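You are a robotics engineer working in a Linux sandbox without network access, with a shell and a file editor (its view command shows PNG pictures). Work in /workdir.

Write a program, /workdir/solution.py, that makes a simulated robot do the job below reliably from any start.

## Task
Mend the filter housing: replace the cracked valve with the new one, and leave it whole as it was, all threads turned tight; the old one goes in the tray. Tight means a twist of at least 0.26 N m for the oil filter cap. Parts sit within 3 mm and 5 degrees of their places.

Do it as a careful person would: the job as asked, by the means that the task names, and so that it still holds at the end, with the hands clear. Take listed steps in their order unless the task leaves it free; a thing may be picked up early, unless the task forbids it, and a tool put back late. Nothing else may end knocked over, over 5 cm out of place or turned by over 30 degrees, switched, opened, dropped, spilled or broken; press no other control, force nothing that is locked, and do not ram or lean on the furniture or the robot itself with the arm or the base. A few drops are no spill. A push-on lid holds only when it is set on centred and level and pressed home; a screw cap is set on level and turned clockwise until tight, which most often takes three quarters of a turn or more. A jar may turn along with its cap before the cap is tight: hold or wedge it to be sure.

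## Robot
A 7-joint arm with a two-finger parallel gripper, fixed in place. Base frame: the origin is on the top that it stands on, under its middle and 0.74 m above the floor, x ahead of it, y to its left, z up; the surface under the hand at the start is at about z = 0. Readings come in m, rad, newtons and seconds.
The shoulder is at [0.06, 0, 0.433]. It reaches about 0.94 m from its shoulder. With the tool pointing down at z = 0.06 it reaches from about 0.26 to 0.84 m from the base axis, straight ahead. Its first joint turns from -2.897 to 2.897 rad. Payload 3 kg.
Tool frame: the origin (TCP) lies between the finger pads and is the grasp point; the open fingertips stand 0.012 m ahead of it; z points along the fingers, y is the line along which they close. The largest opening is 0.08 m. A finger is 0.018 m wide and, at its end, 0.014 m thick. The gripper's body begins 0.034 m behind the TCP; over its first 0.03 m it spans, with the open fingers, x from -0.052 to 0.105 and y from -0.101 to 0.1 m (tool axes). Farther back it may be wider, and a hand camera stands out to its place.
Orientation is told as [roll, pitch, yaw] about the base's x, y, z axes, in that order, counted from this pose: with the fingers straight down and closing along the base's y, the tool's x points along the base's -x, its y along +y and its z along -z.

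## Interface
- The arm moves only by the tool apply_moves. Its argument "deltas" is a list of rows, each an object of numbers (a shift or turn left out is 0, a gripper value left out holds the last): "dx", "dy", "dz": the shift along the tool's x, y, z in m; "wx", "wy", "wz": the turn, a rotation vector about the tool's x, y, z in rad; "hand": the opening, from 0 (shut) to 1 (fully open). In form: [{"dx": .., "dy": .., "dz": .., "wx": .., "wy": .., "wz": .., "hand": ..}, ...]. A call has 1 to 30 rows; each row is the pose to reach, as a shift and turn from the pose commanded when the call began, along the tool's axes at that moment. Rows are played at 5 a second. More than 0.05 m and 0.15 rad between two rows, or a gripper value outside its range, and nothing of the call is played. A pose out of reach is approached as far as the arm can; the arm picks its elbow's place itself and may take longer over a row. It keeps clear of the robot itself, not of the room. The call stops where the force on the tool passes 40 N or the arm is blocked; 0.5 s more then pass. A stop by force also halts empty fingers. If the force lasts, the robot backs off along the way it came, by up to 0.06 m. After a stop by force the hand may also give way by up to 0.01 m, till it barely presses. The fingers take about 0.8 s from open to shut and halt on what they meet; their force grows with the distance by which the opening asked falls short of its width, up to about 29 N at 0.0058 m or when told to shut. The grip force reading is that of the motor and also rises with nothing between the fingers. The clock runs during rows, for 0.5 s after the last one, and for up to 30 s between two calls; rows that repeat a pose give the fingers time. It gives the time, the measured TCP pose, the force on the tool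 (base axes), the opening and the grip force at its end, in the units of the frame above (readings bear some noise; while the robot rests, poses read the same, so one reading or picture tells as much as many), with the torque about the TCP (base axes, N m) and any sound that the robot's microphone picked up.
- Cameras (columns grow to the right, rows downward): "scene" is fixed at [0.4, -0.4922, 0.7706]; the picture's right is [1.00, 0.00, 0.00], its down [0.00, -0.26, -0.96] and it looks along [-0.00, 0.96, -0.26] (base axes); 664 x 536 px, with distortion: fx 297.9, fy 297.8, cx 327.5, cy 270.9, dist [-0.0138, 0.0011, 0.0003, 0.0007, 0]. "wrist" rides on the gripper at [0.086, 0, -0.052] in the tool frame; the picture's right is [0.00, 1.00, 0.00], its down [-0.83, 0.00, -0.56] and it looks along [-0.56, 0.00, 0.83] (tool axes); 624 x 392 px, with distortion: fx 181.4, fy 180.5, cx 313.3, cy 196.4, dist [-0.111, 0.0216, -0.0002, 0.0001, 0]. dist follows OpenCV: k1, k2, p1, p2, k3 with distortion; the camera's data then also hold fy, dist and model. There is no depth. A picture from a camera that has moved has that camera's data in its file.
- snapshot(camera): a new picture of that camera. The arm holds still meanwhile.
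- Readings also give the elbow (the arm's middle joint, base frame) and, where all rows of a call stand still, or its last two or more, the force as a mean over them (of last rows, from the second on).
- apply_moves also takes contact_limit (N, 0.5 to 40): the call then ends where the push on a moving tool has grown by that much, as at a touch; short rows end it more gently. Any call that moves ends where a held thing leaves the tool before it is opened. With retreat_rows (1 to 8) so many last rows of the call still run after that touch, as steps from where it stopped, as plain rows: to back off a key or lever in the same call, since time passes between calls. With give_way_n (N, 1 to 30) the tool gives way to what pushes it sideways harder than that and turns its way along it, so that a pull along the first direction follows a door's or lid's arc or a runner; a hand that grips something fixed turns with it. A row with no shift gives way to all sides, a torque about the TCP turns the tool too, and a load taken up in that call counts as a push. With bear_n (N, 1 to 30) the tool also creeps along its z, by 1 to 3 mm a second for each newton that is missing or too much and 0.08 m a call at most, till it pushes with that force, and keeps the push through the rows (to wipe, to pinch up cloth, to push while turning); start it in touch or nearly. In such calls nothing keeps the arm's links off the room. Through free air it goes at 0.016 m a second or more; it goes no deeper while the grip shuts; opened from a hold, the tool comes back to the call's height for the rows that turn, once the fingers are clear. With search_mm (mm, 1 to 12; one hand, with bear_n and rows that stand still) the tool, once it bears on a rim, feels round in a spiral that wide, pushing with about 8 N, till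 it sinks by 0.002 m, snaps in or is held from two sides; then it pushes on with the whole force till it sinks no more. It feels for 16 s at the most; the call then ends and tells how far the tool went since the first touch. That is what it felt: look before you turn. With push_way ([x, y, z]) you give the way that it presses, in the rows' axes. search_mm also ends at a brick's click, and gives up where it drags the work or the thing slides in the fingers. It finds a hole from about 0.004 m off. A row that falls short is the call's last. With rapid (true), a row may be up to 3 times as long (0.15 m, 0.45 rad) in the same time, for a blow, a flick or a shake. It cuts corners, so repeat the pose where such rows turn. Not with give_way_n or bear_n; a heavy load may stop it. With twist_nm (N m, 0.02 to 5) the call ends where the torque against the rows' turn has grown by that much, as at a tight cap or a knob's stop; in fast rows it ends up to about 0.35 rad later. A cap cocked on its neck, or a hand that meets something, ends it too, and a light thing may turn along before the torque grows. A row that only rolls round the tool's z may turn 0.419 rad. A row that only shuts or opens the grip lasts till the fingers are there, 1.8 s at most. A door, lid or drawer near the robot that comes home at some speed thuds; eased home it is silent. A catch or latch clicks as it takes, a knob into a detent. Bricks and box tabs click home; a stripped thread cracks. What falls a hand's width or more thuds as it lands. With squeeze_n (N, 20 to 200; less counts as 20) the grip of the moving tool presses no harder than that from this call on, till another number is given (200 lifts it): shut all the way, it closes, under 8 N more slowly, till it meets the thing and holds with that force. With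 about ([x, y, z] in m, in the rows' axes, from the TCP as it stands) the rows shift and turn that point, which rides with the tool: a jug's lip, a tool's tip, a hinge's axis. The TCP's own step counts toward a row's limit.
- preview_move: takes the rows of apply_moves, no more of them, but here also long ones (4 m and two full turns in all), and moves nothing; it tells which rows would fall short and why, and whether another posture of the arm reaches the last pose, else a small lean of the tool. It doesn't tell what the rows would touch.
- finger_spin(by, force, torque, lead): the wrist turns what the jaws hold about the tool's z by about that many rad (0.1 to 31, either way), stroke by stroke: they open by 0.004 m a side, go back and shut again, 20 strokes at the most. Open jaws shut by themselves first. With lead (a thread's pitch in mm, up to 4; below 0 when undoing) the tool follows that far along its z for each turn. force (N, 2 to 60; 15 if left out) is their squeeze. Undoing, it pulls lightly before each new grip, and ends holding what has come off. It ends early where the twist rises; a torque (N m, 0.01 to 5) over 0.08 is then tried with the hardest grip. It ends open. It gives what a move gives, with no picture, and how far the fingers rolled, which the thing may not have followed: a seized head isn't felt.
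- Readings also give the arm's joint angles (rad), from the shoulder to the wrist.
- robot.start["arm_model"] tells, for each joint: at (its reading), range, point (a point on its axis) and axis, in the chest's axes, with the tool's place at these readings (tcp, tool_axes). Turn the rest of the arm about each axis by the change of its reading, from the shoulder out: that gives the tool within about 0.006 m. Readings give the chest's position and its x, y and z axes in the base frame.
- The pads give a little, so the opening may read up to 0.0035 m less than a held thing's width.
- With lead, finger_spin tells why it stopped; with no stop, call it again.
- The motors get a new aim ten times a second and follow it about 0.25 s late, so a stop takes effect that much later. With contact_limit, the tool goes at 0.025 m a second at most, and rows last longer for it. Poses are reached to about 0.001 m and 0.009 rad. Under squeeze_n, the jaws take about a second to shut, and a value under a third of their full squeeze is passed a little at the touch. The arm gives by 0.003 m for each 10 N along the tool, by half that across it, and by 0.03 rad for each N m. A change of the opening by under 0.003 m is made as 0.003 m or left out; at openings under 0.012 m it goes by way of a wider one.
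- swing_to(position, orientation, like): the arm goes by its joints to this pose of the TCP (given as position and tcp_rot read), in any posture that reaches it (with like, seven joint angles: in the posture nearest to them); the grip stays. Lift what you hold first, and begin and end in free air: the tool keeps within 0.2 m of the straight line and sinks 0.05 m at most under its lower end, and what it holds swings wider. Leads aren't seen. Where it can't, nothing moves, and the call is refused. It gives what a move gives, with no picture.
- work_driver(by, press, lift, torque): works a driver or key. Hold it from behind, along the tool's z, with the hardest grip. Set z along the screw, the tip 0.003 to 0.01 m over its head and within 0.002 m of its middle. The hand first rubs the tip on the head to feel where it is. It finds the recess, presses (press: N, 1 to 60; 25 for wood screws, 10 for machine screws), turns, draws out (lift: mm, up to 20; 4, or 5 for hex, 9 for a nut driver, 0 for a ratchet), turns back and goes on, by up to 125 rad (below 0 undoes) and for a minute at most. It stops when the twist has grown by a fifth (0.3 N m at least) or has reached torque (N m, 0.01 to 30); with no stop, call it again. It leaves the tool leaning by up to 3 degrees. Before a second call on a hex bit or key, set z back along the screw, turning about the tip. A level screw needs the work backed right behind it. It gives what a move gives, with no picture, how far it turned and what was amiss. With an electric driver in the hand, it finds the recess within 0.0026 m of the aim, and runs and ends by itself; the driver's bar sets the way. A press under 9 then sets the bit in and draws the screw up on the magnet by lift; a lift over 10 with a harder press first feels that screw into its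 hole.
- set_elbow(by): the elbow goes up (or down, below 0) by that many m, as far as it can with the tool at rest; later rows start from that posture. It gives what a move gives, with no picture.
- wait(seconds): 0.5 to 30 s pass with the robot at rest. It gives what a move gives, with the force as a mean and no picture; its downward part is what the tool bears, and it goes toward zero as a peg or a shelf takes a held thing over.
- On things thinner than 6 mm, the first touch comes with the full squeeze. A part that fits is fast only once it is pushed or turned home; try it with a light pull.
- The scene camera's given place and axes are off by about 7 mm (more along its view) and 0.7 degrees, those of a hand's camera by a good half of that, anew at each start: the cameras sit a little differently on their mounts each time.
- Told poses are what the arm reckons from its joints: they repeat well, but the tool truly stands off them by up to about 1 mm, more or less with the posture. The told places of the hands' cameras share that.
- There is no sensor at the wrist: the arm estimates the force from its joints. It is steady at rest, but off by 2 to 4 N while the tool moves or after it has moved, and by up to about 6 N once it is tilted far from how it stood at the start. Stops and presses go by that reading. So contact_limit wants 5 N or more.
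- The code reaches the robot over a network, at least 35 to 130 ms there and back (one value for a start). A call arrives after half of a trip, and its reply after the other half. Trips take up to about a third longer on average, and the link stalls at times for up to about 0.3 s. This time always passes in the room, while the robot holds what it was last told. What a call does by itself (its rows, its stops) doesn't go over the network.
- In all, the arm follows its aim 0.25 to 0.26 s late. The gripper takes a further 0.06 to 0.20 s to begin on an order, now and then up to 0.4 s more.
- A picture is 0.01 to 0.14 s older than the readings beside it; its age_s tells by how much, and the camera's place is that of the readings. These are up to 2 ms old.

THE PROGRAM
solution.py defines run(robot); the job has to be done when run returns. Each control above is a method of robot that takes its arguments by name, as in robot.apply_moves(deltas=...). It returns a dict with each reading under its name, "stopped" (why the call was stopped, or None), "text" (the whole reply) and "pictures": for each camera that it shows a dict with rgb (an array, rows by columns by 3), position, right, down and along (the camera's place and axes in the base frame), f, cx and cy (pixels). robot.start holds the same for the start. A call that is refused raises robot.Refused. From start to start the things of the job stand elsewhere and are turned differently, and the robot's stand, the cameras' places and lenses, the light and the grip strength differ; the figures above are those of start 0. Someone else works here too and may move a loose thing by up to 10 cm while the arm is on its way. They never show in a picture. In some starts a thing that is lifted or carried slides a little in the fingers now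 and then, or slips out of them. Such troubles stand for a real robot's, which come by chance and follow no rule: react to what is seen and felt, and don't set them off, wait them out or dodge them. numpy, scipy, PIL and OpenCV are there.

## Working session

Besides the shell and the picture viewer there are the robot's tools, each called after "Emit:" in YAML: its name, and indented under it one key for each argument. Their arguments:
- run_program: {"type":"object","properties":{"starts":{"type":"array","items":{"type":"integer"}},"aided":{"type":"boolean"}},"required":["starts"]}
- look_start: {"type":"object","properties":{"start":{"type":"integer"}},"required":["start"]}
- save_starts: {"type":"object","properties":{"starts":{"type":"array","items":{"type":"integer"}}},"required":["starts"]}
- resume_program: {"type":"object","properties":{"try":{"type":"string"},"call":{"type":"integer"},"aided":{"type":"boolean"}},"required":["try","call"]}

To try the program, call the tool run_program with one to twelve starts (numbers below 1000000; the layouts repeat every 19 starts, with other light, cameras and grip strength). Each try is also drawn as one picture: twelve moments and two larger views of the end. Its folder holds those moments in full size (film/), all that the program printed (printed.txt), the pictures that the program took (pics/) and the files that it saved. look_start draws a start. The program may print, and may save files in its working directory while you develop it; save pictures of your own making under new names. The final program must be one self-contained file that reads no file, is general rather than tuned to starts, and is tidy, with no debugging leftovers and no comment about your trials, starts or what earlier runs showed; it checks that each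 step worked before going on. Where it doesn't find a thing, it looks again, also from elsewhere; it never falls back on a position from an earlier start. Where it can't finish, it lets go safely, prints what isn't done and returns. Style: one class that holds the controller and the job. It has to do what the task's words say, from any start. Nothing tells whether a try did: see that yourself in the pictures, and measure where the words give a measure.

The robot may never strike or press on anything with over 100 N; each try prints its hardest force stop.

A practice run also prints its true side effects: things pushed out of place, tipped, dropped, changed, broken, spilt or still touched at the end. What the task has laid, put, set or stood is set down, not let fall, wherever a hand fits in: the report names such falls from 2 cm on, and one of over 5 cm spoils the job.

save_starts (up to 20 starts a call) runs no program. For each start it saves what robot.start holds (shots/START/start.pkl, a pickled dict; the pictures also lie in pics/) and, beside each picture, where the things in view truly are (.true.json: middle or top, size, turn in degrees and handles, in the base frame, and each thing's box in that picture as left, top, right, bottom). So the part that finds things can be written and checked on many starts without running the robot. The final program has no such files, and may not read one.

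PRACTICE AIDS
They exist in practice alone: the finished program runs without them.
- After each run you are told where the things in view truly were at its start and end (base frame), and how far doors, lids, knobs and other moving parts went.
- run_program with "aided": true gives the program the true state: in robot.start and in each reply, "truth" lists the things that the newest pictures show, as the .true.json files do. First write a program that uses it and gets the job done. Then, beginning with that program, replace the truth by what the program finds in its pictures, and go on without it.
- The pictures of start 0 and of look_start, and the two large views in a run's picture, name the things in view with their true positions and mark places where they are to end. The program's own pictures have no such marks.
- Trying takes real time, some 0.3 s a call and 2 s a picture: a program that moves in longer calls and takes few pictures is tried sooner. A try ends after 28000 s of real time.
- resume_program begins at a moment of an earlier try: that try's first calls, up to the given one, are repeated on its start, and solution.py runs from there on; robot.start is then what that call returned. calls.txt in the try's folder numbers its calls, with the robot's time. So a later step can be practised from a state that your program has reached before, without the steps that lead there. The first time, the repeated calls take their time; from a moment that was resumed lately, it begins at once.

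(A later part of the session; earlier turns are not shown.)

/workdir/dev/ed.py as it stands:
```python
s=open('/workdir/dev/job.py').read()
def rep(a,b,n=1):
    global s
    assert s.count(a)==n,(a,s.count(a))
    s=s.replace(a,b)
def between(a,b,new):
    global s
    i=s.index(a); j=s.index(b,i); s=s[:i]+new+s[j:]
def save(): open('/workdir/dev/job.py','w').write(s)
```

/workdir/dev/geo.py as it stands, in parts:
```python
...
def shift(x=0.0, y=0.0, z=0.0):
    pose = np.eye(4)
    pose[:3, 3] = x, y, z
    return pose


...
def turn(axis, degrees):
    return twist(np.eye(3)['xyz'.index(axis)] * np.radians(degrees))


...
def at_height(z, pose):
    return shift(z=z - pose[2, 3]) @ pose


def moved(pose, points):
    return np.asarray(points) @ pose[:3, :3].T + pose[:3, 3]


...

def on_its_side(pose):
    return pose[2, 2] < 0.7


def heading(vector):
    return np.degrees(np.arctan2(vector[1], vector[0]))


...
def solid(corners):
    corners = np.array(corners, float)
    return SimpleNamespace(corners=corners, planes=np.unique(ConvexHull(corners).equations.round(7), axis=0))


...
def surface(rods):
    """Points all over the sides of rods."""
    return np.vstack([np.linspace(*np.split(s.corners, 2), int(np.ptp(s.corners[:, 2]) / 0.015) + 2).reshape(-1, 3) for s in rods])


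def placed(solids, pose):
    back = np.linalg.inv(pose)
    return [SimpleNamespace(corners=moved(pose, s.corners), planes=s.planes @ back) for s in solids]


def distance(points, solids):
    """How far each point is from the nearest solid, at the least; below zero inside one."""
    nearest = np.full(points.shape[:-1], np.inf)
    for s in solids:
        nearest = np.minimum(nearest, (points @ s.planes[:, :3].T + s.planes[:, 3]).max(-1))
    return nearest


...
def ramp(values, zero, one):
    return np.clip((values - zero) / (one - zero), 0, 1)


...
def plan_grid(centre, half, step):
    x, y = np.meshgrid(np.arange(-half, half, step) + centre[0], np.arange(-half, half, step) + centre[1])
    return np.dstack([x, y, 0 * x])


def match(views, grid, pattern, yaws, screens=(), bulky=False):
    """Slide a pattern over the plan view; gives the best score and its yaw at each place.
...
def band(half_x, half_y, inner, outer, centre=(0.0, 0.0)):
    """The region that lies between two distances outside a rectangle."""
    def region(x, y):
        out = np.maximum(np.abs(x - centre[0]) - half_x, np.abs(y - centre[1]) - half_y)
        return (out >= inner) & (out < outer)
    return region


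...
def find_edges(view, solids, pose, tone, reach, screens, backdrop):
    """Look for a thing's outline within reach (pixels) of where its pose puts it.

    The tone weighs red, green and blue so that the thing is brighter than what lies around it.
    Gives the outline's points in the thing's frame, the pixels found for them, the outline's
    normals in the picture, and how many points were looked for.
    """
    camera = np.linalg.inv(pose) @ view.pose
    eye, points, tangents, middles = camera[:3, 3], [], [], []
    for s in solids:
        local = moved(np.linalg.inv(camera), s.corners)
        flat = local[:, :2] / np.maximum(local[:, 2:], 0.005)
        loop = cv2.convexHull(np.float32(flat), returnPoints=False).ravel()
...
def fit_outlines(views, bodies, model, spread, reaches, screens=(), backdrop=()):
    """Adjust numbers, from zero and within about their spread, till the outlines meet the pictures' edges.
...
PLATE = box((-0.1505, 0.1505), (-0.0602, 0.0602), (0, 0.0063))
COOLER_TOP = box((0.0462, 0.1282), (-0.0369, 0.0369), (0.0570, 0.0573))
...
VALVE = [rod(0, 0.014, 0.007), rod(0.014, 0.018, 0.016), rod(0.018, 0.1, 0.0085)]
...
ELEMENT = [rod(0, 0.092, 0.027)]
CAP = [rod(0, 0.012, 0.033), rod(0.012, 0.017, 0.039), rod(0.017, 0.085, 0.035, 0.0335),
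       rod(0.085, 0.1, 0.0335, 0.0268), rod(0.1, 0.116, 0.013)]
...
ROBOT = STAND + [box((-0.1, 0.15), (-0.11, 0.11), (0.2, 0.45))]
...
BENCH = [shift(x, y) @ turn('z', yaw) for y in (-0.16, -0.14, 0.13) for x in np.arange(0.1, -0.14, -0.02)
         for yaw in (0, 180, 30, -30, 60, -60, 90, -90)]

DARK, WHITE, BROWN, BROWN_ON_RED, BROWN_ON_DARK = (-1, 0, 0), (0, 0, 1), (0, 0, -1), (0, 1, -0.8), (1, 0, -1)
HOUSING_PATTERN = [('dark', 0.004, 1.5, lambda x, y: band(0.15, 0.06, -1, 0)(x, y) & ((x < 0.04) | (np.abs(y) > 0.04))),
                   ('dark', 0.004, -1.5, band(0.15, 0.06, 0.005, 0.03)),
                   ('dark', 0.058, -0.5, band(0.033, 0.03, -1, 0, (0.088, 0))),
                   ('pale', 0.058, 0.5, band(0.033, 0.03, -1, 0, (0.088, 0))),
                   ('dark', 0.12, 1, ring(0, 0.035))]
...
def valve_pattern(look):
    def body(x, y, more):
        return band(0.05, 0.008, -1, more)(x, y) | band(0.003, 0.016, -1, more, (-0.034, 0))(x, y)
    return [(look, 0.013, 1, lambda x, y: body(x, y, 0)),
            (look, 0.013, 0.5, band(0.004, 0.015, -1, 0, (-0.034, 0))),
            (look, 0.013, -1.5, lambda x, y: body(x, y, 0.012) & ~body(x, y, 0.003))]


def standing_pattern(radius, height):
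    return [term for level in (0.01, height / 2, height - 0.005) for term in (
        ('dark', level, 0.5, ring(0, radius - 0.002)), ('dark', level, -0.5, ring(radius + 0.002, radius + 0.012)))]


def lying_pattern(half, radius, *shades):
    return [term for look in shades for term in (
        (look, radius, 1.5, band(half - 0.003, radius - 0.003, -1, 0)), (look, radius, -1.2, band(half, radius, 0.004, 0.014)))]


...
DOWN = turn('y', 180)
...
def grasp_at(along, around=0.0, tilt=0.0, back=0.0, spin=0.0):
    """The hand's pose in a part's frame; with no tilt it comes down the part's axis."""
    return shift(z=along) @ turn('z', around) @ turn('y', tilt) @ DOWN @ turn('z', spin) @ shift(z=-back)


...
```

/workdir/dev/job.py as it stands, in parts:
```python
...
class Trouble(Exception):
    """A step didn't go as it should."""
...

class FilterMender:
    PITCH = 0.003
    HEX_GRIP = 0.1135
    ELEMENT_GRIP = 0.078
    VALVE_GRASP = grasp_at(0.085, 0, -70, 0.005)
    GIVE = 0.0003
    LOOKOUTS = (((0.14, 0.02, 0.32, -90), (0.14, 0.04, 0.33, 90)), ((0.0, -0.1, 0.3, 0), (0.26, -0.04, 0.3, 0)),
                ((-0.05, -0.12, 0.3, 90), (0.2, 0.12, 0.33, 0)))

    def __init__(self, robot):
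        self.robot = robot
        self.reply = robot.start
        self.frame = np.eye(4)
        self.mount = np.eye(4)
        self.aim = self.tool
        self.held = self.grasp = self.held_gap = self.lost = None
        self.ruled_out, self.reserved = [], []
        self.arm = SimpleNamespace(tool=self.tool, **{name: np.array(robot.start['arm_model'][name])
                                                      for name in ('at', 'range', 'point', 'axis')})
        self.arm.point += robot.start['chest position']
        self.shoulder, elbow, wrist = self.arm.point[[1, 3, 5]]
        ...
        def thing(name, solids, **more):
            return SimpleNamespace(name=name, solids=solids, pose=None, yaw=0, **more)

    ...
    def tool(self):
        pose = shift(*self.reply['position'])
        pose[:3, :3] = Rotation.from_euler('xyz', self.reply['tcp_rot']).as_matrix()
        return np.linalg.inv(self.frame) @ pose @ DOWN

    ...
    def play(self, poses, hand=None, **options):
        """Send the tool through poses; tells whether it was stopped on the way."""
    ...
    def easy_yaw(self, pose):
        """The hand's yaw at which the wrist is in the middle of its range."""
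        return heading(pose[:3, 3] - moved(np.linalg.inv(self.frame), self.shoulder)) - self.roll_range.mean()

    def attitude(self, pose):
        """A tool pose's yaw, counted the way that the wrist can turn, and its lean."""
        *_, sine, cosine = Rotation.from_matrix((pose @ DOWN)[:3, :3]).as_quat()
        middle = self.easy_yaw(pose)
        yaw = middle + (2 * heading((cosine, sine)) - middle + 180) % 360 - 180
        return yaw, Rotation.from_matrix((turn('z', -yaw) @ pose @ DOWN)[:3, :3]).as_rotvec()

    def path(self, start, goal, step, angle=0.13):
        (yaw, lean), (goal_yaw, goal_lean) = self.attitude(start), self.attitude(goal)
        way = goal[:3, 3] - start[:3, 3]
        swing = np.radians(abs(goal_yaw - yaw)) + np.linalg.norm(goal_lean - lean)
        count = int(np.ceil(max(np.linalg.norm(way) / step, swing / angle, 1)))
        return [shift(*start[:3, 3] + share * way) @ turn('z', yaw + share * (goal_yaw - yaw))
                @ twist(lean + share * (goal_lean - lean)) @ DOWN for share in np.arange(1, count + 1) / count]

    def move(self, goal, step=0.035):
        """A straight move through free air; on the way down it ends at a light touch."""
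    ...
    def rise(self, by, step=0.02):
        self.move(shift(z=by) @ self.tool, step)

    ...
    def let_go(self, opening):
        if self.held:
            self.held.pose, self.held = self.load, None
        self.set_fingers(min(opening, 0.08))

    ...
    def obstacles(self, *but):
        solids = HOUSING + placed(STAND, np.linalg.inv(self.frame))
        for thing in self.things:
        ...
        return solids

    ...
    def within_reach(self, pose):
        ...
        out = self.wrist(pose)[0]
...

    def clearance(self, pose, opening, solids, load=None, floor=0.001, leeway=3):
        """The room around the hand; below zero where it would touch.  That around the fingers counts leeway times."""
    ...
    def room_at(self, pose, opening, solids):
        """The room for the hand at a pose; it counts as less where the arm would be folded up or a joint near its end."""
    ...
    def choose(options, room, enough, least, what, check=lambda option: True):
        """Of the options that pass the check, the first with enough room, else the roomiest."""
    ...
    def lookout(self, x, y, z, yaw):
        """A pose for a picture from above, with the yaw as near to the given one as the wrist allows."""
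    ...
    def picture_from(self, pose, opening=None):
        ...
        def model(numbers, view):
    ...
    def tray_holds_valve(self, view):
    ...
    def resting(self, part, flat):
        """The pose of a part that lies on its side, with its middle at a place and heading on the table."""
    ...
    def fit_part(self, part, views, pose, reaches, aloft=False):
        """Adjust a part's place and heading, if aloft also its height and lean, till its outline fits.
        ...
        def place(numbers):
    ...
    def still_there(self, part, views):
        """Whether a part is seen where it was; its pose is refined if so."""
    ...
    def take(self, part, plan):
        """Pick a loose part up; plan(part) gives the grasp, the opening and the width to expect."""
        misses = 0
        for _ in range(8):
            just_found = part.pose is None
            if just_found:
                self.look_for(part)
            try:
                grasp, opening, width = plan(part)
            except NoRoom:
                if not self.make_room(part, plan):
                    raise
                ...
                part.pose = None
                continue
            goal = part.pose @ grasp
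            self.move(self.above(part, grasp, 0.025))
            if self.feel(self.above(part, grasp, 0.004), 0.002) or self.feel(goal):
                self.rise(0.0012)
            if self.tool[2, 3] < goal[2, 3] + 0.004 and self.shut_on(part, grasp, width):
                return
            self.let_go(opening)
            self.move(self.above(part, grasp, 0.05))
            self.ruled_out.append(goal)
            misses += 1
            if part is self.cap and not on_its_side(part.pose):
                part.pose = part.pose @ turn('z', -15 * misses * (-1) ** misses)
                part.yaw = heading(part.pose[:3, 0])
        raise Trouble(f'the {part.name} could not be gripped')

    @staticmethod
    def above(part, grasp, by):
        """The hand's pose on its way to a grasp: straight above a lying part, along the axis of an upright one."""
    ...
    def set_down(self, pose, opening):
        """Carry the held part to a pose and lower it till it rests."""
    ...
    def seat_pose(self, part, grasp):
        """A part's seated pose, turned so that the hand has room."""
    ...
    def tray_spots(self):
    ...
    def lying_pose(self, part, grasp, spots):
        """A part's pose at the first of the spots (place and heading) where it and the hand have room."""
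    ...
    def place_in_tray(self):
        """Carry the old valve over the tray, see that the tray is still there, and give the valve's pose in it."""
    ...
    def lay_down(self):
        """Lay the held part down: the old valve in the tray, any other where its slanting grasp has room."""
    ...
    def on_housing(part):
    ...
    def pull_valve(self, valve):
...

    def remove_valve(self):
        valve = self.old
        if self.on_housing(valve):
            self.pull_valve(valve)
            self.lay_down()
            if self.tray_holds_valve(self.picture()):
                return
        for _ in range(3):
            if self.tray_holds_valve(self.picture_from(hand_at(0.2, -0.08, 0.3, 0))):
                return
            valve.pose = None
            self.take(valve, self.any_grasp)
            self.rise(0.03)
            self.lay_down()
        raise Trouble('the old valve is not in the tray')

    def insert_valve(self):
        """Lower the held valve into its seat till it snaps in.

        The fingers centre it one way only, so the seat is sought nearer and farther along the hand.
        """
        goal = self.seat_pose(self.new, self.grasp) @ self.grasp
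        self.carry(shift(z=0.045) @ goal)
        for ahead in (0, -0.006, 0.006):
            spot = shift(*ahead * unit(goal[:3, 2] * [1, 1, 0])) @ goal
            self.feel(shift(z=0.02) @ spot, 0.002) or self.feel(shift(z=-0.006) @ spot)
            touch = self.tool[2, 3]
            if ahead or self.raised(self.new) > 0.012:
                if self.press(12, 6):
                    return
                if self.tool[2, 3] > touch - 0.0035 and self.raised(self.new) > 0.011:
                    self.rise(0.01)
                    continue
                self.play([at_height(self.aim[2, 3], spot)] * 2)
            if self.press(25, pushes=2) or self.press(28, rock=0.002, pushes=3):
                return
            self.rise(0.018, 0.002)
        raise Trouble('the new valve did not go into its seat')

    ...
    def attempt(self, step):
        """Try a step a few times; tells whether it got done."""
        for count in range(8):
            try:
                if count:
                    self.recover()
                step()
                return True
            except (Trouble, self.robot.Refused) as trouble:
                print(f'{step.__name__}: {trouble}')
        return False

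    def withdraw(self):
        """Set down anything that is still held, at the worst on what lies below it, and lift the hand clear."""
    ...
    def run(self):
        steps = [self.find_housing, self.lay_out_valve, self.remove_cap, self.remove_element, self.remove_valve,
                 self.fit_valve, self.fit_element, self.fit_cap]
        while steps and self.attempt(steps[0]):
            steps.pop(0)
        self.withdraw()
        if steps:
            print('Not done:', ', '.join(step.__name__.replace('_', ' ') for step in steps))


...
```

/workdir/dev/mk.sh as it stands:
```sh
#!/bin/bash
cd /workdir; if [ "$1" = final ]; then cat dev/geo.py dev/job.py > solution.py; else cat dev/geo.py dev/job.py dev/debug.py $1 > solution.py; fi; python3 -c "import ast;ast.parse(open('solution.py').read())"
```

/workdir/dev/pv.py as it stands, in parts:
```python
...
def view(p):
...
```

```bash
cd /workdir; cat > /tmp/e7.py <<'EOF'
import sys; sys.path.insert(0,'/workdir/dev')
from ed import *
rep('''        misses = 0
        for _ in range(8):''','''        for _ in range(8):''')
between('''            self.let_go(opening)
            self.move(self.above(part, grasp, 0.05))''','''        raise Trouble(f'the {part.name} could not be gripped')

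    @staticmethod''','''            on_corners = part is self.cap and not on_its_side(part.pose) and 0 < self.gap - width < 0.005
            self.let_go(opening)
            self.move(self.above(part, grasp, 0.05))
            if on_corners:
                part.pose = part.pose @ turn('z', 15)
                part.yaw = heading(part.pose[:3, 0])
            else:
                self.ruled_out.append(goal)
''')
between('''    def remove_valve(self):''','''    def insert_valve(self):''','''    def remove_valve(self):
        if self.on_housing(self.old):
            self.pull_valve(self.old)
            self.lay_down()
        self.stow_old_valve()

    def stow_old_valve(self):
        """See that the old valve lies in the tray, and put it there if it doesn't."""
        for _ in range(3):
            if self.tray_holds_valve(self.picture_from(self.lookout(0.2, -0.08, 0.3, 0))):
                return
            self.old.pose = None
            self.take(self.old, self.any_grasp)
            self.rise(0.03)
            self.lay_down()
        raise Trouble('the old valve is not in the tray')

''')
rep('''                 self.fit_valve, self.fit_element, self.fit_cap]''','''                 self.fit_valve, self.fit_element, self.fit_cap, self.stow_old_valve]''')
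rep('''                print(f'{step.__name__}: {trouble}')
''','''                print(f'{step.__name__}: {trouble}')
                if isinstance(trouble, NoRoom):
                    self.ruled_out.clear()
''')
save()
EOF
python3 /tmp/e7.py; dev/mk.sh final; python3 -m pyflakes solution.py 2>&1 | head; awk 'length>120{n++} length>130{m++} END{print n,m}' solution.py; awk 'length>120{print FILENAME":"FNR": "$0}' dev/geo.py dev/job.py | cut -c1-170
```

```text
python3.13: No module named pyflakes
40 12
dev/geo.py:85:     return np.vstack([np.linspace(*np.split(s.corners, 2), int(np.ptp(s.corners[:, 2]) / 0.015) + 2).reshape(-1, 3) for s in rods])
dev/geo.py:159:     around = cv2.resize(np.uint8(255 * ramp(np.where(seen, level, 0), -3, 2)), (tiles, tiles), interpolation=cv2.INTER_AREA)
dev/geo.py:197:             score = score + weight * cv2.filter2D(image, -1, np.float32(mask / mask.sum()), borderType=cv2.BORDER_REPLICATE)
dev/geo.py:315: LEAFLET = [solid([(x, y, z) for x in (-0.225, 0.225) for y, z in ((-0.012, 0), (0.2, 0), (0.085, 0.272), (0.105, 0.272))])]
dev/geo.py:356:         (look, radius, 1.5, band(half - 0.003, radius - 0.003, -1, 0)), (look, radius, -1.2, band(half, radius, 0.004, 0.014)))]
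dev/job.py:43:         self.cap = thing('cap', CAP, seat=shift(z=0.048), length=0.116, girth=0.066, rests=((0.0145, 0.039), (0.085, 0.0335)),
dev/job.py:46:         self.element = thing('element', ELEMENT, seat=shift(z=0.046), length=0.092, girth=0.054, rests=((0, 0.027), (0.092, 0.027)),
dev/job.py:51:         self.old = thing('old valve', VALVE, tones=[BROWN_ON_RED, BROWN, BROWN_ON_DARK], lying=valve_pattern('brown'), **valve)
dev/job.py:169:             stages.append((angles, straight if self.held and self.within_reach(straight) else at_height(goal[2, 3], pose)))
dev/job.py:178:                                                  orientation=Rotation.from_matrix((told @ DOWN)[:3, :3]).as_euler('xyz').tolist())
dev/job.py:193:         return all(self.clearance(pose, max(self.gap, opening), solids, load, floor=margin, leeway=1) > margin for pose in poses)
dev/job.py:247:             self.play([step @ self.aim for step in circle] + [self.aim], bear_n=force, push_way=(-self.aim[2, :3]).tolist(), **options)
dev/job.py:304:         return not failed and spare_roll > 15 and np.hypot(*out[:2]) > 0.225 and np.linalg.norm(out) < self.arm_length - 0.009
dev/job.py:319:         """The room for the hand at a pose; it counts as less where the arm would be folded up or a joint near its end."""
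dev/job.py:360:         found = match([view], grid, HOUSING_PATTERN, np.arange(0, 360, 1000 * step), placed(ROBOT, np.linalg.inv(self.frame)))
dev/job.py:378:         numbers, share = fit_outlines(views, [([PLATE], (-0.34, -0.33, -0.33)), ([COOLER_TOP], (0.34, 0.33, 0.33))], model,
dev/job.py:395:         return [s for s in self.obstacles(*but) + placed(ROBOT[2:], np.linalg.inv(self.frame)) if s.corners[:, 2].max() > 0.04]
dev/job.py:456:         numbers, share = max((fit_outlines(views, [(part.solids, tone)], lambda numbers, view: (place(numbers), view.pose),
dev/job.py:478:         """The poses in which a loose part may stand or lie on the table, each with the share of its outline seen there."""
dev/job.py:484:             share, pose = max((self.fit_part(part, views, self.resting(part, flat @ turn('z', way)), reaches) for way in (0, 180)),
dev/job.py:486:             pose = self.resting(part, shift(*moved(pose, [0, 0, part.length / 2])[:2]) @ turn('z', heading(pose[:3, 2])))
dev/job.py:499:             share, pose = self.fit_part(part, views, pose, (14, 10, 6, 4, 3, 2) if part.standing else (8, 6, 4, 3, 2), aloft=True)
dev/job.py:500:             if distance(moved(pose, surface(part.solids)), self.obstacles(part, self.leaflet)).min() < 0.02 * bool(part.standing) + 0.003:
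dev/job.py:562:             if not self.still_there(part, [self.picture_from(self.above(part, grasp, 0.085), opening)]) and not just_found:
dev/job.py:589:                   if other is not part and other.pose is not None and other.pose[2, 3] < 0.01 and not on_its_side(other.pose)]
dev/job.py:599:         blocking = [other for other, pose in parked if self.clearance(part.pose @ grasp, opening, placed(other.solids, pose)) < 0.006]
dev/job.py:625:         yaws = sorted(range(0, 360, pitch), key=lambda yaw: abs(self.attitude(pose @ grasp_at(along, yaw))[0] - self.easy_yaw(pose)))
dev/job.py:626:         grasps = [grasp_at(along + 0.0001 * abs(tilt), yaw, tilt) for tilt in (0, 15, -15, 28, -28, 40, -40) for yaw in yaws]
dev/job.py:635:             valves = [self.seat_pose(self.old, self.VALVE_GRASP), self.lying_pose(self.old, self.VALVE_GRASP, self.tray_spots())]
dev/job.py:649:             return max((spot @ turn('z', yaw - self.attitude(grasp)[0]) for yaw in (0, 45, 90, 135, -45, -90, 180, -135)),
dev/job.py:678:         poses = [part.seat @ turn('z', yaw - self.attitude(grasp)[0]) for yaw in (90, 75, 105, 60, 120, 30, 0, -30, -60, -90, 150, 180)]
dev/job.py:681:         return self.choose(poses, lambda pose: self.room_at(pose @ grasp, part.opening, solids), 0.012, 0.004, 'to work at the seat')
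dev/job.py:702:             options.append((grasp_at(share * part.length, around, lean - 90, back, spin), min(part.girth + play, 0.08), part.girth))
dev/job.py:712:         """A way to pick up a lying part: across its body; a valve also by its flange's faces, beside or above the tube."""
dev/job.py:722:         options += self.deepest(part.pose, (grasp_at(0.016, around, -90, 0, spin) @ shift(x=side) for around, spin in pinches
dev/job.py:745:         return [self.tray.pose @ turn('z', yaw) @ shift(x, 0) for x in (0, -0.01) for yaw in (180, 0, 150, 330, 210, 30, 90, 270)]
dev/job.py:757:                     free = min(free, self.room_at(shift(z=0.005 * (part.solids is VALVE)) @ pose @ hand, min(2 * part.girth, 0.08), solids))
dev/job.py:760:         return self.choose((self.resting(part, spot) for spot in spots), room, 0.012, 0.002, f'to lay the {part.name} down',
dev/job.py:777:         self.set_down(self.place_in_tray() if part is self.old else self.lying_pose(part, self.grasp, BENCH), self.held_gap + 0.014)
dev/job.py:918:         """Lay the new valve handy while the table is free; if the hand has no room for that yet, keep a place for it."""
```

```bash
cd /workdir; cp dev/job.py dev/job_v5.py; cp dev/geo.py dev/geo_v5.py; python3 - <<'EOF'
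s=open('dev/geo.py').read()
def rep(a,b):
    global s
    assert s.count(a)==1,a
    s=s.replace(a,b)
rep('''    return np.vstack([np.linspace(*np.split(s.corners, 2), int(np.ptp(s.corners[:, 2]) / 0.015) + 2).reshape(-1, 3) for s in rods])
''','''    rings = [np.linspace(*np.split(s.corners, 2), int(np.ptp(s.corners[:, 2]) / 0.015) + 2) for s in rods]
    return np.vstack(rings).reshape(-1, 3)
''')
rep('''    around = cv2.resize(np.uint8(255 * ramp(np.where(seen, level, 0), -3, 2)), (tiles, tiles), interpolation=cv2.INTER_AREA)
''','''    grey = np.uint8(255 * ramp(np.where(seen, level, 0), -3, 2))
    around = cv2.resize(grey, (tiles, tiles), interpolation=cv2.INTER_AREA)
''')
rep('''            score = score + weight * cv2.filter2D(image, -1, np.float32(mask / mask.sum()), borderType=cv2.BORDER_REPLICATE)
''','''            kernel = np.float32(mask / mask.sum())
            score = score + weight * cv2.filter2D(image, -1, kernel, borderType=cv2.BORDER_REPLICATE)
''')
rep('''LEAFLET = [solid([(x, y, z) for x in (-0.225, 0.225) for y, z in ((-0.012, 0), (0.2, 0), (0.085, 0.272), (0.105, 0.272))])]
''','''LEAFLET = [solid([(x, y, z) for x in (-0.225, 0.225)
                  for y, z in ((-0.012, 0), (0.2, 0), (0.085, 0.272), (0.105, 0.272))])]
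''')
rep('''        (look, radius, 1.5, band(half - 0.003, radius - 0.003, -1, 0)), (look, radius, -1.2, band(half, radius, 0.004, 0.014)))]
''','''        (look, radius, 1.5, band(half - 0.003, radius - 0.003, -1, 0)),
        (look, radius, -1.2, band(half, radius, 0.004, 0.014)))]
''')
rep('''def on_its_side(pose):
''','''def middle_of(part, pose):
    return moved(pose, [0, 0, part.length / 2])


def on_its_side(pose):
''')
rep('''DARK, WHITE, BROWN, BROWN_ON_RED, BROWN_ON_DARK = (-1, 0, 0), (0, 0, 1), (0, 0, -1), (0, 1, -0.8), (1, 0, -1)
''','''# Tones: weights of red, green and blue under which a thing is brighter than what lies around it.
DARK, WHITE, BROWN, BROWN_ON_RED, BROWN_ON_DARK = (-1, 0, 0), (0, 0, 1), (0, 0, -1), (0, 1, -0.8), (1, 0, -1)
DULL, BRIGHT = (-0.34, -0.33, -0.33), (0.34, 0.33, 0.33)

''')
rep('''    The tone weighs red, green and blue so that the thing is brighter than what lies around it.
    Gives the outline's''','''    Gives the outline's''')
open('dev/geo.py','w').write(s)
EOF
cat > /tmp/e8.py <<'EOF'
import sys; sys.path.insert(0,'/workdir/dev')
from ed import *
between('''class FilterMender:''','''    def __init__''','''class FilterMender:
    """Finds the housing, opens it, swaps the valve and puts it together again."""

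    PITCH = 0.003  # of the cap's thread
    HEX_GRIP = 0.1135  # where along the cap its hexagon is gripped
    ELEMENT_GRIP = 0.078
    VALVE_GRASP = grasp_at(0.085, 0, -70, 0.005)
    GIVE = 0.0003  # how far the arm yields for each newton
    LOOKOUTS = (((0.14, 0.02, 0.32, -90), (0.14, 0.04, 0.33, 90)),
                ((0.0, -0.1, 0.3, 0), (0.26, -0.04, 0.3, 0)),
                ((-0.05, -0.12, 0.3, 90), (0.2, 0.12, 0.33, 0)))

''')
between('''        self.cap = thing('cap\'''','''        self.things = [''','''        self.cap = thing('cap', CAP, seat=shift(z=0.048), length=0.116, girth=0.066, width=0.024, opening=0.045,
                         rests=((0.0145, 0.039), (0.085, 0.0335)), slant=grasp_at(0.08, 0, -45, 0.005), tones=[DARK],
                         standing=standing_pattern(0.036, 0.1), lying=lying_pattern(0.055, 0.041, 'dark'))
        self.element = thing('element', ELEMENT, seat=shift(z=0.046), length=0.092, girth=0.054, width=0.053,
                             opening=0.08, rests=((0, 0.027), (0.092, 0.027)), slant=grasp_at(0.07, 0, -45, 0.004),
                             tones=[DARK, BROWN], standing=standing_pattern(0.027, 0.092),
                             lying=lying_pattern(0.05, 0.031, 'dark', 'brown'))
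        valve = partial(thing, solids=VALVE, seat=shift(z=0.028), length=0.1, girth=0.018, opening=0.04,
                        rests=((0.016, 0.016), (0.098, 0.009)), slant=self.VALVE_GRASP, standing=None)
        self.old = valve('old valve', tones=[BROWN_ON_RED, BROWN, BROWN_ON_DARK], lying=valve_pattern('brown'))
        self.new = valve('new valve', tones=[WHITE], lying=valve_pattern('white'))
''')
rep('''            straight = at_height(goal[2, 3], shift(*origin + share * (goal[:3, 3] - origin) - pose[:3, 3]) @ pose)
            stages.append((angles, straight if self.held and self.within_reach(straight) else at_height(goal[2, 3], pose)))
''','''            level = at_height(goal[2, 3], pose)
            straight = shift(*(origin + share * (goal[:3, 3] - origin) - level[:3, 3])[:2]) @ level
            stages.append((angles, straight if self.held and self.within_reach(straight) else level))
''')
rep('''            try:
                self.reply = self.robot.swing_to(position=told[:3, 3].tolist(), like=angles.tolist(),
                                                 orientation=Rotation.from_matrix((told @ DOWN)[:3, :3]).as_euler('xyz').tolist())
''','''            orientation = Rotation.from_matrix((told @ DOWN)[:3, :3]).as_euler('xyz')
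            try:
                self.reply = self.robot.swing_to(position=told[:3, 3].tolist(), orientation=orientation.tolist(),
                                                 like=angles.tolist())
''')
rep('''        return all(self.clearance(pose, max(self.gap, opening), solids, load, floor=margin, leeway=1) > margin for pose in poses)
''','''        opening = max(self.gap, opening)
        return all(self.clearance(pose, opening, solids, load, floor=margin, leeway=1) > margin for pose in poses)
''')
rep('''            before = self.tool[2, 3]
            self.play([step @ self.aim for step in circle] + [self.aim], bear_n=force, push_way=(-self.aim[2, :3]).tolist(), **options)
''','''            before, down = self.tool[2, 3], (-self.aim[2, :3]).tolist()
            self.play([step @ self.aim for step in circle] + [self.aim], bear_n=force, push_way=down, **options)
''')
rep('''        return not failed and spare_roll > 15 and np.hypot(*out[:2]) > 0.225 and np.linalg.norm(out) < self.arm_length - 0.009
''','''        in_range = np.hypot(*out[:2]) > 0.225 and np.linalg.norm(out) < self.arm_length - 0.009
        return in_range and spare_roll > 15 and not failed
''')
rep('''"""The room for the hand at a pose; it counts as less where the arm would be folded up or a joint near its end."""''',
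    '''"""The room for the hand at a pose; it counts as less with the arm folded up or a joint near its end."""''')
rep('''        grid = plan_grid(centre, half, step)
        found = match([view], grid, HOUSING_PATTERN, np.arange(0, 360, 1000 * step), placed(ROBOT, np.linalg.inv(self.frame)))
''','''        grid, robot = plan_grid(centre, half, step), placed(ROBOT, np.linalg.inv(self.frame))
        found = match([view], grid, HOUSING_PATTERN, np.arange(0, 360, 1000 * step), robot)
''')
rep('''[([PLATE], (-0.34, -0.33, -0.33)), ([COOLER_TOP], (0.34, 0.33, 0.33))], model,''','''[([PLATE], DULL), ([COOLER_TOP], BRIGHT)], model,''')
rep('''        return [s for s in self.obstacles(*but) + placed(ROBOT[2:], np.linalg.inv(self.frame)) if s.corners[:, 2].max() > 0.04]
''','''        solids = self.obstacles(*but) + placed(ROBOT[2:], np.linalg.inv(self.frame))
        return [s for s in solids if s.corners[:, 2].max() > 0.04]
''')
rep('''        middle = moved(pose, [0, 0, part.length / 2])
''','''        middle = middle_of(part, pose)
''')
between('''        numbers, share = max((fit_outlines(views, [(part.solids, tone)]''','''        return share, place(numbers)''','''        def model(numbers, view):
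            return place(numbers), view.pose

        spread = free @ [0.005, 0.005, 0.008, 0.15, 0.15, 0.1]
        numbers, share = max((fit_outlines(views, [(part.solids, tone)], model, spread, reaches, screens, backdrop)
                              for tone in part.tones), key=lambda fit: fit[1])
''')
rep('''"""The poses in which a loose part may stand or lie on the table, each with the share of its outline seen there."""''',
    '''"""The poses in which a loose part may stand or lie on the table, with the share of its outline seen."""''')
between('''            share, pose = max((self.fit_part(part, views, self.resting''','''    def sightings_aloft''','''            poses = (self.resting(part, flat @ turn('z', way)) for way in (0, 180))
            share, pose = max((self.fit_part(part, views, pose, reaches) for pose in poses), key=lambda fit: fit[0])
            pose = self.resting(part, shift(*middle_of(part, pose)[:2]) @ turn('z', heading(pose[:3, 2])))
            yield share - 0.2 * (self.free_around(part, pose) < -0.004), pose

''')
rep('''    def sightings(self, part, views):''','''    def free_around(self, part, pose):
        """How far a part at a pose is from the other things, but for the leaflet."""
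        return distance(moved(pose, surface(part.solids)), self.obstacles(part, self.leaflet)).min()

    def sightings(self, part, views):''')
rep('''        if part.standing:
            poses = [shift(z=0.125)''','''        if part.standing:
            reaches, touching = (14, 10, 6, 4, 3, 2), 0.023
            poses = [shift(z=0.125)''')
rep('''        else:
            poses = (shift(z=lift) @ self.resting''','''        else:
            reaches, touching = (8, 6, 4, 3, 2), 0.003
            poses = (shift(z=lift) @ self.resting''')
between('''            share, pose = self.fit_part(part, views, pose, (14, 10''','''                yield share - 0.1, pose''','''            share, pose = self.fit_part(part, views, pose, reaches, aloft=True)
            if self.free_around(part, pose) < touching:
''')
rep('''            if not self.still_there(part, [self.picture_from(self.above(part, grasp, 0.085), opening)]) and not just_found:
''','''            view = self.picture_from(self.above(part, grasp, 0.085), opening)
            if not self.still_there(part, [view]) and not just_found:
''')
rep('''        parked = [(other, other.pose) for other in (self.element, self.cap)
                  if other is not part and other.pose is not None and other.pose[2, 3] < 0.01 and not on_its_side(other.pose)]
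''','''        parked = [(other, other.pose) for other in (self.element, self.cap) if other is not part
                  and other.pose is not None and other.pose[2, 3] < 0.01 and not on_its_side(other.pose)]
''')
rep('''        blocking = [other for other, pose in parked if self.clearance(part.pose @ grasp, opening, placed(other.solids, pose)) < 0.006]
        self.reserved.append(part.pose @ grasp)
''','''        hand = part.pose @ grasp
        blocking = [other for other, pose in parked
                    if self.clearance(hand, opening, placed(other.solids, pose)) < 0.006]
        self.reserved.append(hand)
''')
between('''        yaws = sorted(range(0, 360, pitch)''','''        return self.choose(grasps, lambda grasp''','''        easy = self.easy_yaw(pose)
        yaws = sorted(range(0, 360, pitch), key=lambda yaw: abs(self.attitude(pose @ grasp_at(along, yaw))[0] - easy))
        grasps = [grasp_at(along + 0.0001 * abs(tilt), yaw, tilt)
                  for tilt, yaw in product((0, 15, -15, 28, -28, 40, -40), yaws)]
''')
rep('''            valves = [self.seat_pose(self.old, self.VALVE_GRASP), self.lying_pose(self.old, self.VALVE_GRASP, self.tray_spots())]
            hands = self.reserved + [pose @ self.VALVE_GRASP for pose in valves + [self.new.pose] if pose is not None]
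''','''            valves = [self.seat_pose(self.old, self.VALVE_GRASP), self.new.pose,
                      self.lying_pose(self.old, self.VALVE_GRASP, self.tray_spots())]
            hands = self.reserved + [pose @ self.VALVE_GRASP for pose in valves if pose is not None]
''')
rep('''            return max((spot @ turn('z', yaw - self.attitude(grasp)[0]) for yaw in (0, 45, 90, 135, -45, -90, 180, -135)),
                       key=hand_room)
''','''            yaws = np.array([0, 45, 90, 135, -45, -90, 180, -135]) - self.attitude(grasp)[0]
            return max((spot @ turn('z', yaw) for yaw in yaws), key=hand_room)
''')
between('''        poses = [part.seat @ turn('z', yaw - self.attitude(grasp)[0]) for yaw in (90, 75''','''    @staticmethod
    def deepest''','''        if part is self.cap:
            yaws = 0, 180, 60, -60, 120, -120
        else:
            yaws = np.array([90, 75, 105, 60, 120, 30, 0, -30, -60, -90, 150, 180]) - self.attitude(grasp)[0]
        return self.choose([part.seat @ turn('z', yaw) for yaw in yaws],
                           lambda pose: self.room_at(pose @ grasp, part.opening, solids), 0.012, 0.004, 'at the seat')

''')
rep('''            back = part.girth / 2 - 0.026 + 0.00025 * abs(lean)
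            options.append((grasp_at(share * part.length, around, lean - 90, back, spin), min(part.girth + play, 0.08), part.girth))
''','''            back = part.girth / 2 - 0.026 + 0.00025 * abs(lean)
            grasp = grasp_at(share * part.length, around, lean - 90, back, spin)
            options.append((grasp, min(part.girth + play, 0.08), part.girth))
''')
rep('''"""A way to pick up a lying part: across its body; a valve also by its flange's faces, beside or above the tube."""''',
    '''"""A way to pick up a lying part; a valve by its tube, else by its flange's faces beside or above the tube."""''')
rep('''        options += self.deepest(part.pose, (grasp_at(0.016, around, -90, 0, spin) @ shift(x=side) for around, spin in pinches
                                            for side in (0.0192, -0.0192)), 0.016, 0.004, lowest)
''','''        grasps = (grasp_at(0.016, around, -90, 0, spin) @ shift(x=side)
                  for around, spin in pinches for side in (0.0192, -0.0192))
        options += self.deepest(part.pose, grasps, 0.016, 0.004, lowest)
''')
rep('''        return [self.tray.pose @ turn('z', yaw) @ shift(x, 0) for x in (0, -0.01) for yaw in (180, 0, 150, 330, 210, 30, 90, 270)]
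''','''        return [self.tray.pose @ turn('z', yaw) @ shift(x, 0)
                for x, yaw in product((0, -0.01), (180, 0, 150, 330, 210, 30, 90, 270))]
''')
rep('''        points = surface(part.solids)

        def room(pose):''','''        points, opening = surface(part.solids), min(2 * part.girth, 0.08)
        spare = shift(z=0.005 if part.solids is VALVE else 0)

        def room(pose):''')
rep('''self.room_at(shift(z=0.005 * (part.solids is VALVE)) @ pose @ hand, min(2 * part.girth, 0.08), solids))''','''self.room_at(spare @ pose @ hand, opening, solids))''')
rep('''        return self.choose((self.resting(part, spot) for spot in spots), room, 0.012, 0.002, f'to lay the {part.name} down',
''','''        poses = (self.resting(part, spot) for spot in spots)
        return self.choose(poses, room, 0.012, 0.002, f'to lay the {part.name} down',
''')
rep('''        self.set_down(self.place_in_tray() if part is self.old else self.lying_pose(part, self.grasp, BENCH), self.held_gap + 0.014)
''','''        pose = self.place_in_tray() if part is self.old else self.lying_pose(part, self.grasp, BENCH)
        self.set_down(pose, self.held_gap + 0.014)
''')
rep('''"""Lay the new valve handy while the table is free; if the hand has no room for that yet, keep a place for it."""''',
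    '''"""Lay the new valve handy while the table is free; if the hand has no room yet, keep a place for it."""''')
save()
EOF
python3 /tmp/e8.py; dev/mk.sh final; awk 'length>120{print FILENAME":"FNR": "$0}' dev/geo.py dev/job.py | cut -c1-170
cat > dev/lint.py <<'EOF'
import ast,re,builtins,symtable
s=open('/workdir/solution.py').read(); t=ast.parse(s)
names=[n.name for n in ast.walk(t) if isinstance(n,(ast.FunctionDef,ast.ClassDef))]+[x.id for n in t.body if isinstance(n,ast.Assign) for x in ast.walk(n.targets[0]) if isinstance(x,ast.Name)]+[a.asname or a.name for n in t.body if isinstance(n,(ast.Import,ast.ImportFrom)) for a in n.names]
print('unused',[n for n in names if len(re.findall(r'\b'+n+r'\b',s))<2])
def walk(tb):
    for y in tb.get_symbols():
        if y.is_global() and y.is_referenced() and y.get_name() not in names and not hasattr(builtins,y.get_name()): print('undefined',tb.get_name(),y.get_name())
        if tb.get_type()=='function' and y.is_assigned() and not y.is_referenced() and y.get_name()!='_' and not any(y.get_name() in c.get_identifiers() for c in tb.get_children()): print('unread',tb.get_name(),y.get_name())
    for c in tb.get_children(): walk(c)
walk(symtable.symtable(s,'s','exec'))
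EOF
python3 dev/lint.py
```

```text
unused ['__init__']
undefined top xs
undefined top ys
undefined top x
undefined top y
undefined top z
undefined top yaw
undefined top half
undefined top back
unread rod angles
unread placed back
unread match look
unread height rim
unread make_room opening
```

```bash
cd /workdir; OMP_NUM_THREADS=1 timeout 550 python3 dev/mc2.py 4 2>&1 | tail -12 | cut -c1-160
```

```text
5 1 [ele(-33,-160)h25] ele_(-38,-163) FAIL to put the element down 5
8 1 [ele(-29,-128)h15] ele_(-17,-162) FAIL to put the element down 11
13 1 [ele(169,-4)h77] FAIL to grip the element 7
13 2 [ele(173,101)h178] FAIL to grip the element 8
4 of 76 max cpu 24
```

```bash
cd /workdir; dev/mk.sh final; grep -c truth solution.py; wc -l solution.py
```

```text
0
1570 solution.py
```

Emit:
run_program:
  starts: [107,108,109,110,111,112,113,114,115,116,117,118]
  aided: false

```text
start 107: the program ran to its end; ended at 858 s after 387 calls; force stops 0; side effects: none; picture: runs/045_start107/film.png
truly, at the start (base frame, m): new valve middle [0.069, -0.674, 0.013], turned -141.0 degrees; oil filter cap middle [0.145, -0.52, 0.106], turned -90.0 degrees; scrap tray top [0.035, -0.8, 0.004], turned -90.0 degrees
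truly, at the end (base frame, m): oil filter cap middle [0.145, -0.52, 0.106], turned -91.0 degrees; cracked valve middle [0.04, -0.8, 0.018], turned 0.0 degrees; scrap tray top [0.034, -0.8, 0.004], turned -90.0 degrees; tray middle [0.034, -0.8, 0.014], turned -90.0 degrees; valve holder middle [0.175, -0.78, 0.01], turned -90.0 degrees

start 108: the program ran to its end; ended at 808 s after 363 calls; force stops 0; side effects: none; picture: runs/045_start108/film.png
truly, at the start (base frame, m): new valve middle [0.681, -0.409, 0.013], turned 15.0 degrees; oil filter cap middle [0.4, -0.265, 0.106], turned -45.0 degrees; scrap tray top [0.52, -0.541, 0.004], turned -45.0 degrees; leaflet middle [0.541, -0.101, 0.133], turned -42.0 degrees
truly, at the end (base frame, m): oil filter cap middle [0.4, -0.265, 0.106], turned -45.0 degrees; cracked valve middle [0.523, -0.536, 0.018], turned 45.0 degrees; scrap tray top [0.52, -0.541, 0.004], turned -45.0 degrees; tray middle [0.52, -0.541, 0.014], turned -45.0 degrees; valve holder middle [0.605, -0.428, 0.01], turned -45.0 degrees

start 109: the program ran to its end; ended at 771 s after 349 calls; force stops 0; side effects: none; picture: runs/045_start109/film.png
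truly, at the start (base frame, m): new valve middle [0.239, 0.609, 0.013], turned 112.0 degrees; oil filter cap middle [0.265, 0.47, 0.106], turned 45.0 degrees; scrap tray top [0.541, 0.591, 0.004], turned 45.0 degrees; leaflet middle [0.098, 0.691, 0.133], turned 45.0 degrees
truly, at the end (base frame, m): oil filter cap middle [0.265, 0.47, 0.106], turned 45.0 degrees; cracked valve middle [0.544, 0.587, 0.018], turned 135.0 degrees; scrap tray top [0.541, 0.591, 0.004], turned 45.0 degrees; tray middle [0.541, 0.591, 0.014], turned 45.0 degrees; valve holder middle [0.428, 0.675, 0.01], turned 45.0 degrees

start 110: the program ran to its end; ended at 803 s after 363 calls; force stops 0; side effects: none; picture: runs/045_start110/film.png
truly, at the start (base frame, m): new valve middle [0.342, 0.682, 0.013], turned -51.0 degrees; oil filter cap middle [0.265, 0.4, 0.106], turned 45.0 degrees; scrap tray top [0.541, 0.52, 0.004], turned 45.0 degrees; leaflet middle [0.055, 0.536, 0.133], turned 27.0 degrees; valve holder middle [0.428, 0.605, 0.01], turned 45.0 degrees
truly, at the end (base frame, m): oil filter cap middle [0.265, 0.4, 0.106], turned 44.0 degrees; cracked valve middle [0.536, 0.523, 0.018], turned 135.0 degrees; scrap tray top [0.541, 0.52, 0.004], turned 45.0 degrees; tray middle [0.541, 0.52, 0.014], turned 45.0 degrees; valve holder middle [0.428, 0.605, 0.01], turned 45.0 degrees

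start 111: the program ran to its end; ended at 812 s after 355 calls; force stops 0; side effects: none; picture: runs/045_start111/film.png
truly, at the start (base frame, m): new valve middle [0.443, 0.472, 0.016], turned -164.0 degrees; oil filter cap middle [0.3, 0.435, 0.106], turned 45.0 degrees; scrap tray top [0.576, 0.555, 0.004], turned 45.0 degrees; leaflet middle [0.158, 0.607, 0.133], turned 36.0 degrees; valve holder middle [0.463, 0.64, 0.01], turned 45.0 degrees
truly, at the end (base frame, m): oil filter cap middle [0.3, 0.435, 0.106], turned 45.0 degrees; cracked valve middle [0.58, 0.55, 0.018], turned 135.0 degrees; scrap tray top [0.576, 0.555, 0.004], turned 45.0 degrees; tray middle [0.576, 0.555, 0.014], turned 45.0 degrees; valve holder middle [0.463, 0.64, 0.01], turned 45.0 degrees; leaflet middle [0.158, 0.607, 0.133], turned 36.0 degrees

start 112: the program ran to its end; ended at 720 s after 343 calls; force stops 0; side effects: none; picture: runs/045_start112/film.png
truly, at the start (base frame, m): new valve middle [0.324, 0.616, 0.013], turned -67.0 degrees; oil filter cap middle [0.301, 0.435, 0.106], turned 45.0 degrees; scrap tray top [0.576, 0.555, 0.004], turned 45.0 degrees; tray middle [0.576, 0.555, 0.014], turned 45.0 degrees; valve holder middle [0.463, 0.64, 0.01], turned 45.0 degrees
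truly, at the end (base frame, m): oil filter cap middle [0.301, 0.435, 0.106], turned 44.0 degrees; cracked valve middle [0.572, 0.56, 0.018], turned 135.0 degrees; scrap tray top [0.576, 0.555, 0.004], turned 45.0 degrees; tray middle [0.576, 0.555, 0.014], turned 45.0 degrees; valve holder middle [0.463, 0.64, 0.01], turned 45.0 degrees

start 113: the program ran to its end; ended at 800 s after 352 calls; force stops 0; side effects: none; picture: runs/045_start113/film.png
truly, at the start (base frame, m): new valve middle [0.374, 0.676, 0.013], turned 131.0 degrees; oil filter cap middle [0.336, 0.4, 0.106], turned 45.0 degrees; scrap tray top [0.611, 0.52, 0.004], turned 45.0 degrees; leaflet middle [0.075, 0.559, 0.133], turned 47.0 degrees
truly, at the end (base frame, m): oil filter cap middle [0.336, 0.4, 0.106], turned 44.0 degrees; cracked valve middle [0.614, 0.515, 0.018], turned 135.0 degrees; scrap tray top [0.612, 0.52, 0.004], turned 45.0 degrees; tray middle [0.612, 0.52, 0.014], turned 45.0 degrees; valve holder middle [0.498, 0.605, 0.01], turned 45.0 degrees

start 114: the program ran to its end; ended at 713 s after 334 calls; force stops 0; side effects: none; picture: runs/045_start114/film.png
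truly, at the start (base frame, m): new valve middle [0.274, 0.618, 0.013], turned -174.0 degrees; oil filter cap middle [0.23, 0.364, 0.106], turned 45.0 degrees; scrap tray top [0.505, 0.485, 0.004], turned 45.0 degrees; tray middle [0.505, 0.485, 0.014], turned 45.0 degrees; valve holder middle [0.392, 0.569, 0.01], turned 45.0 degrees
truly, at the end (base frame, m): oil filter cap middle [0.23, 0.364, 0.106], turned 45.0 degrees; cracked valve middle [0.502, 0.491, 0.018], turned 135.0 degrees; scrap tray top [0.505, 0.485, 0.004], turned 45.0 degrees; tray middle [0.505, 0.485, 0.014], turned 45.0 degrees; valve holder middle [0.392, 0.569, 0.01], turned 45.0 degrees

start 115: the program ran to its end; ended at 713 s after 341 calls; force stops 0; side effects: none; picture: runs/045_start115/film.png
truly, at the start (base frame, m): new valve middle [0.495, 0.487, 0.013], turned 84.0 degrees; oil filter cap middle [0.406, 0.329, 0.106], turned 45.0 degrees; scrap tray top [0.682, 0.449, 0.004], turned 45.0 degrees; leaflet middle [0.199, 0.499, 0.133], turned 43.0 degrees; valve holder middle [0.569, 0.534, 0.01], turned 45.0 degrees
truly, at the end (base frame, m): oil filter cap middle [0.406, 0.329, 0.106], turned 45.0 degrees; cracked valve middle [0.689, 0.453, 0.018], turned 107.0 degrees; scrap tray top [0.682, 0.449, 0.004], turned 45.0 degrees; tray middle [0.682, 0.449, 0.014], turned 45.0 degrees; valve holder middle [0.569, 0.534, 0.01], turned 45.0 degrees

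start 116: the program ran to its end; ended at 683 s after 330 calls; force stops 0; side effects: none; picture: runs/045_start116/film.png
truly, at the start (base frame, m): new valve middle [0.303, 0.553, 0.013], turned 11.0 degrees; oil filter cap middle [0.3, 0.364, 0.106], turned 45.0 degrees; scrap tray top [0.576, 0.485, 0.004], turned 45.0 degrees; tray middle [0.576, 0.485, 0.014], turned 45.0 degrees; valve holder middle [0.463, 0.569, 0.01], turned 45.0 degrees
truly, at the end (base frame, m): oil filter cap middle [0.3, 0.364, 0.106], turned 45.0 degrees; cracked valve middle [0.58, 0.479, 0.018], turned 135.0 degrees; scrap tray top [0.576, 0.485, 0.004], turned 45.0 degrees; tray middle [0.576, 0.485, 0.014], turned 45.0 degrees; valve holder middle [0.463, 0.569, 0.01], turned 45.0 degrees

start 117: the program ran to its end; ended at 1069 s after 505 calls; force stops 0; side effects: none; picture: runs/045_start117/film.png
truly, at the start (base frame, m): new valve middle [0.609, -0.28, 0.016], turned -170.0 degrees; oil filter cap middle [0.47, -0.265, 0.106], turned -45.0 degrees; scrap tray top [0.591, -0.541, 0.004], turned -45.0 degrees; leaflet middle [0.701, -0.086, 0.133], turned -47.0 degrees
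truly, at the end (base frame, m): oil filter cap middle [0.47, -0.265, 0.106], turned -46.0 degrees; cracked valve middle [0.587, -0.546, 0.018], turned 45.0 degrees; scrap tray top [0.591, -0.541, 0.004], turned -45.0 degrees; tray middle [0.591, -0.541, 0.014], turned -45.0 degrees; valve holder middle [0.675, -0.428, 0.01], turned -45.0 degrees
fit_cap: the cap slipped out of the fingers
fit_cap: the cap slipped out of the fingers
fit_cap: the cap slipped out of the fingers

start 118: the program ran to its end; ended at 770 s after 348 calls; force stops 0; side effects: none; picture: runs/045_start118/film.png
truly, at the start (base frame, m): new valve middle [0.459, 0.702, 0.013], turned -52.0 degrees; oil filter cap middle [0.336, 0.4, 0.106], turned 45.0 degrees; scrap tray top [0.611, 0.52, 0.004], turned 45.0 degrees; tray middle [0.611, 0.52, 0.014], turned 45.0 degrees; valve holder middle [0.498, 0.605, 0.01], turned 45.0 degrees
truly, at the end (base frame, m): oil filter cap middle [0.336, 0.4, 0.106], turned 44.0 degrees; cracked valve middle [0.608, 0.523, 0.018], turned 135.0 degrees; scrap tray top [0.611, 0.52, 0.004], turned 45.0 degrees; tray middle [0.611, 0.52, 0.014], turned 45.0 degrees; valve holder middle [0.498, 0.605, 0.01], turned 45.0 degrees
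```

```bash
cd /workdir; cp solution.py dev/solution_045.py; ls runs/045_start117 runs/045_start117/film | head -30; tail -22 runs/045_start117/calls.txt | cut -c1-220
```

```text
runs/045_start117:
calls.txt
film
film.png
pics
printed.txt
solution.py

runs/045_start117/film:
00_0s.png
01_36s.png
02_84s.png
03_122s.png
04_178s.png
05_255s.png
06_318s.png
07_441s.png
08_617s.png
09_833s.png
10_925s.png
11_1069s.png
484 1033.9 s apply_moves
485 1039.6 s apply_moves
486 1040.6 s apply_moves
487 1041.6 s apply_moves
488 1042.5 s apply_moves
489 1043.5 s apply_moves
490 1044.5 s apply_moves
491 1045.7 s apply_moves
492 1046.9 s apply_moves
493 1048.0 s apply_moves
494 1050.0 s swing_to
495 1052.1 s swing_to
496 1053.3 s apply_moves
497 1054.7 s apply_moves
498 1060.0 s apply_moves
499 1061.0 s apply_moves
500 1063.0 s apply_moves
501 1064.5 s swing_to
502 1065.8 s swing_to
503 1065.9 s snapshot
504 1067.8 s apply_moves
505 1069.2 s apply_moves
```

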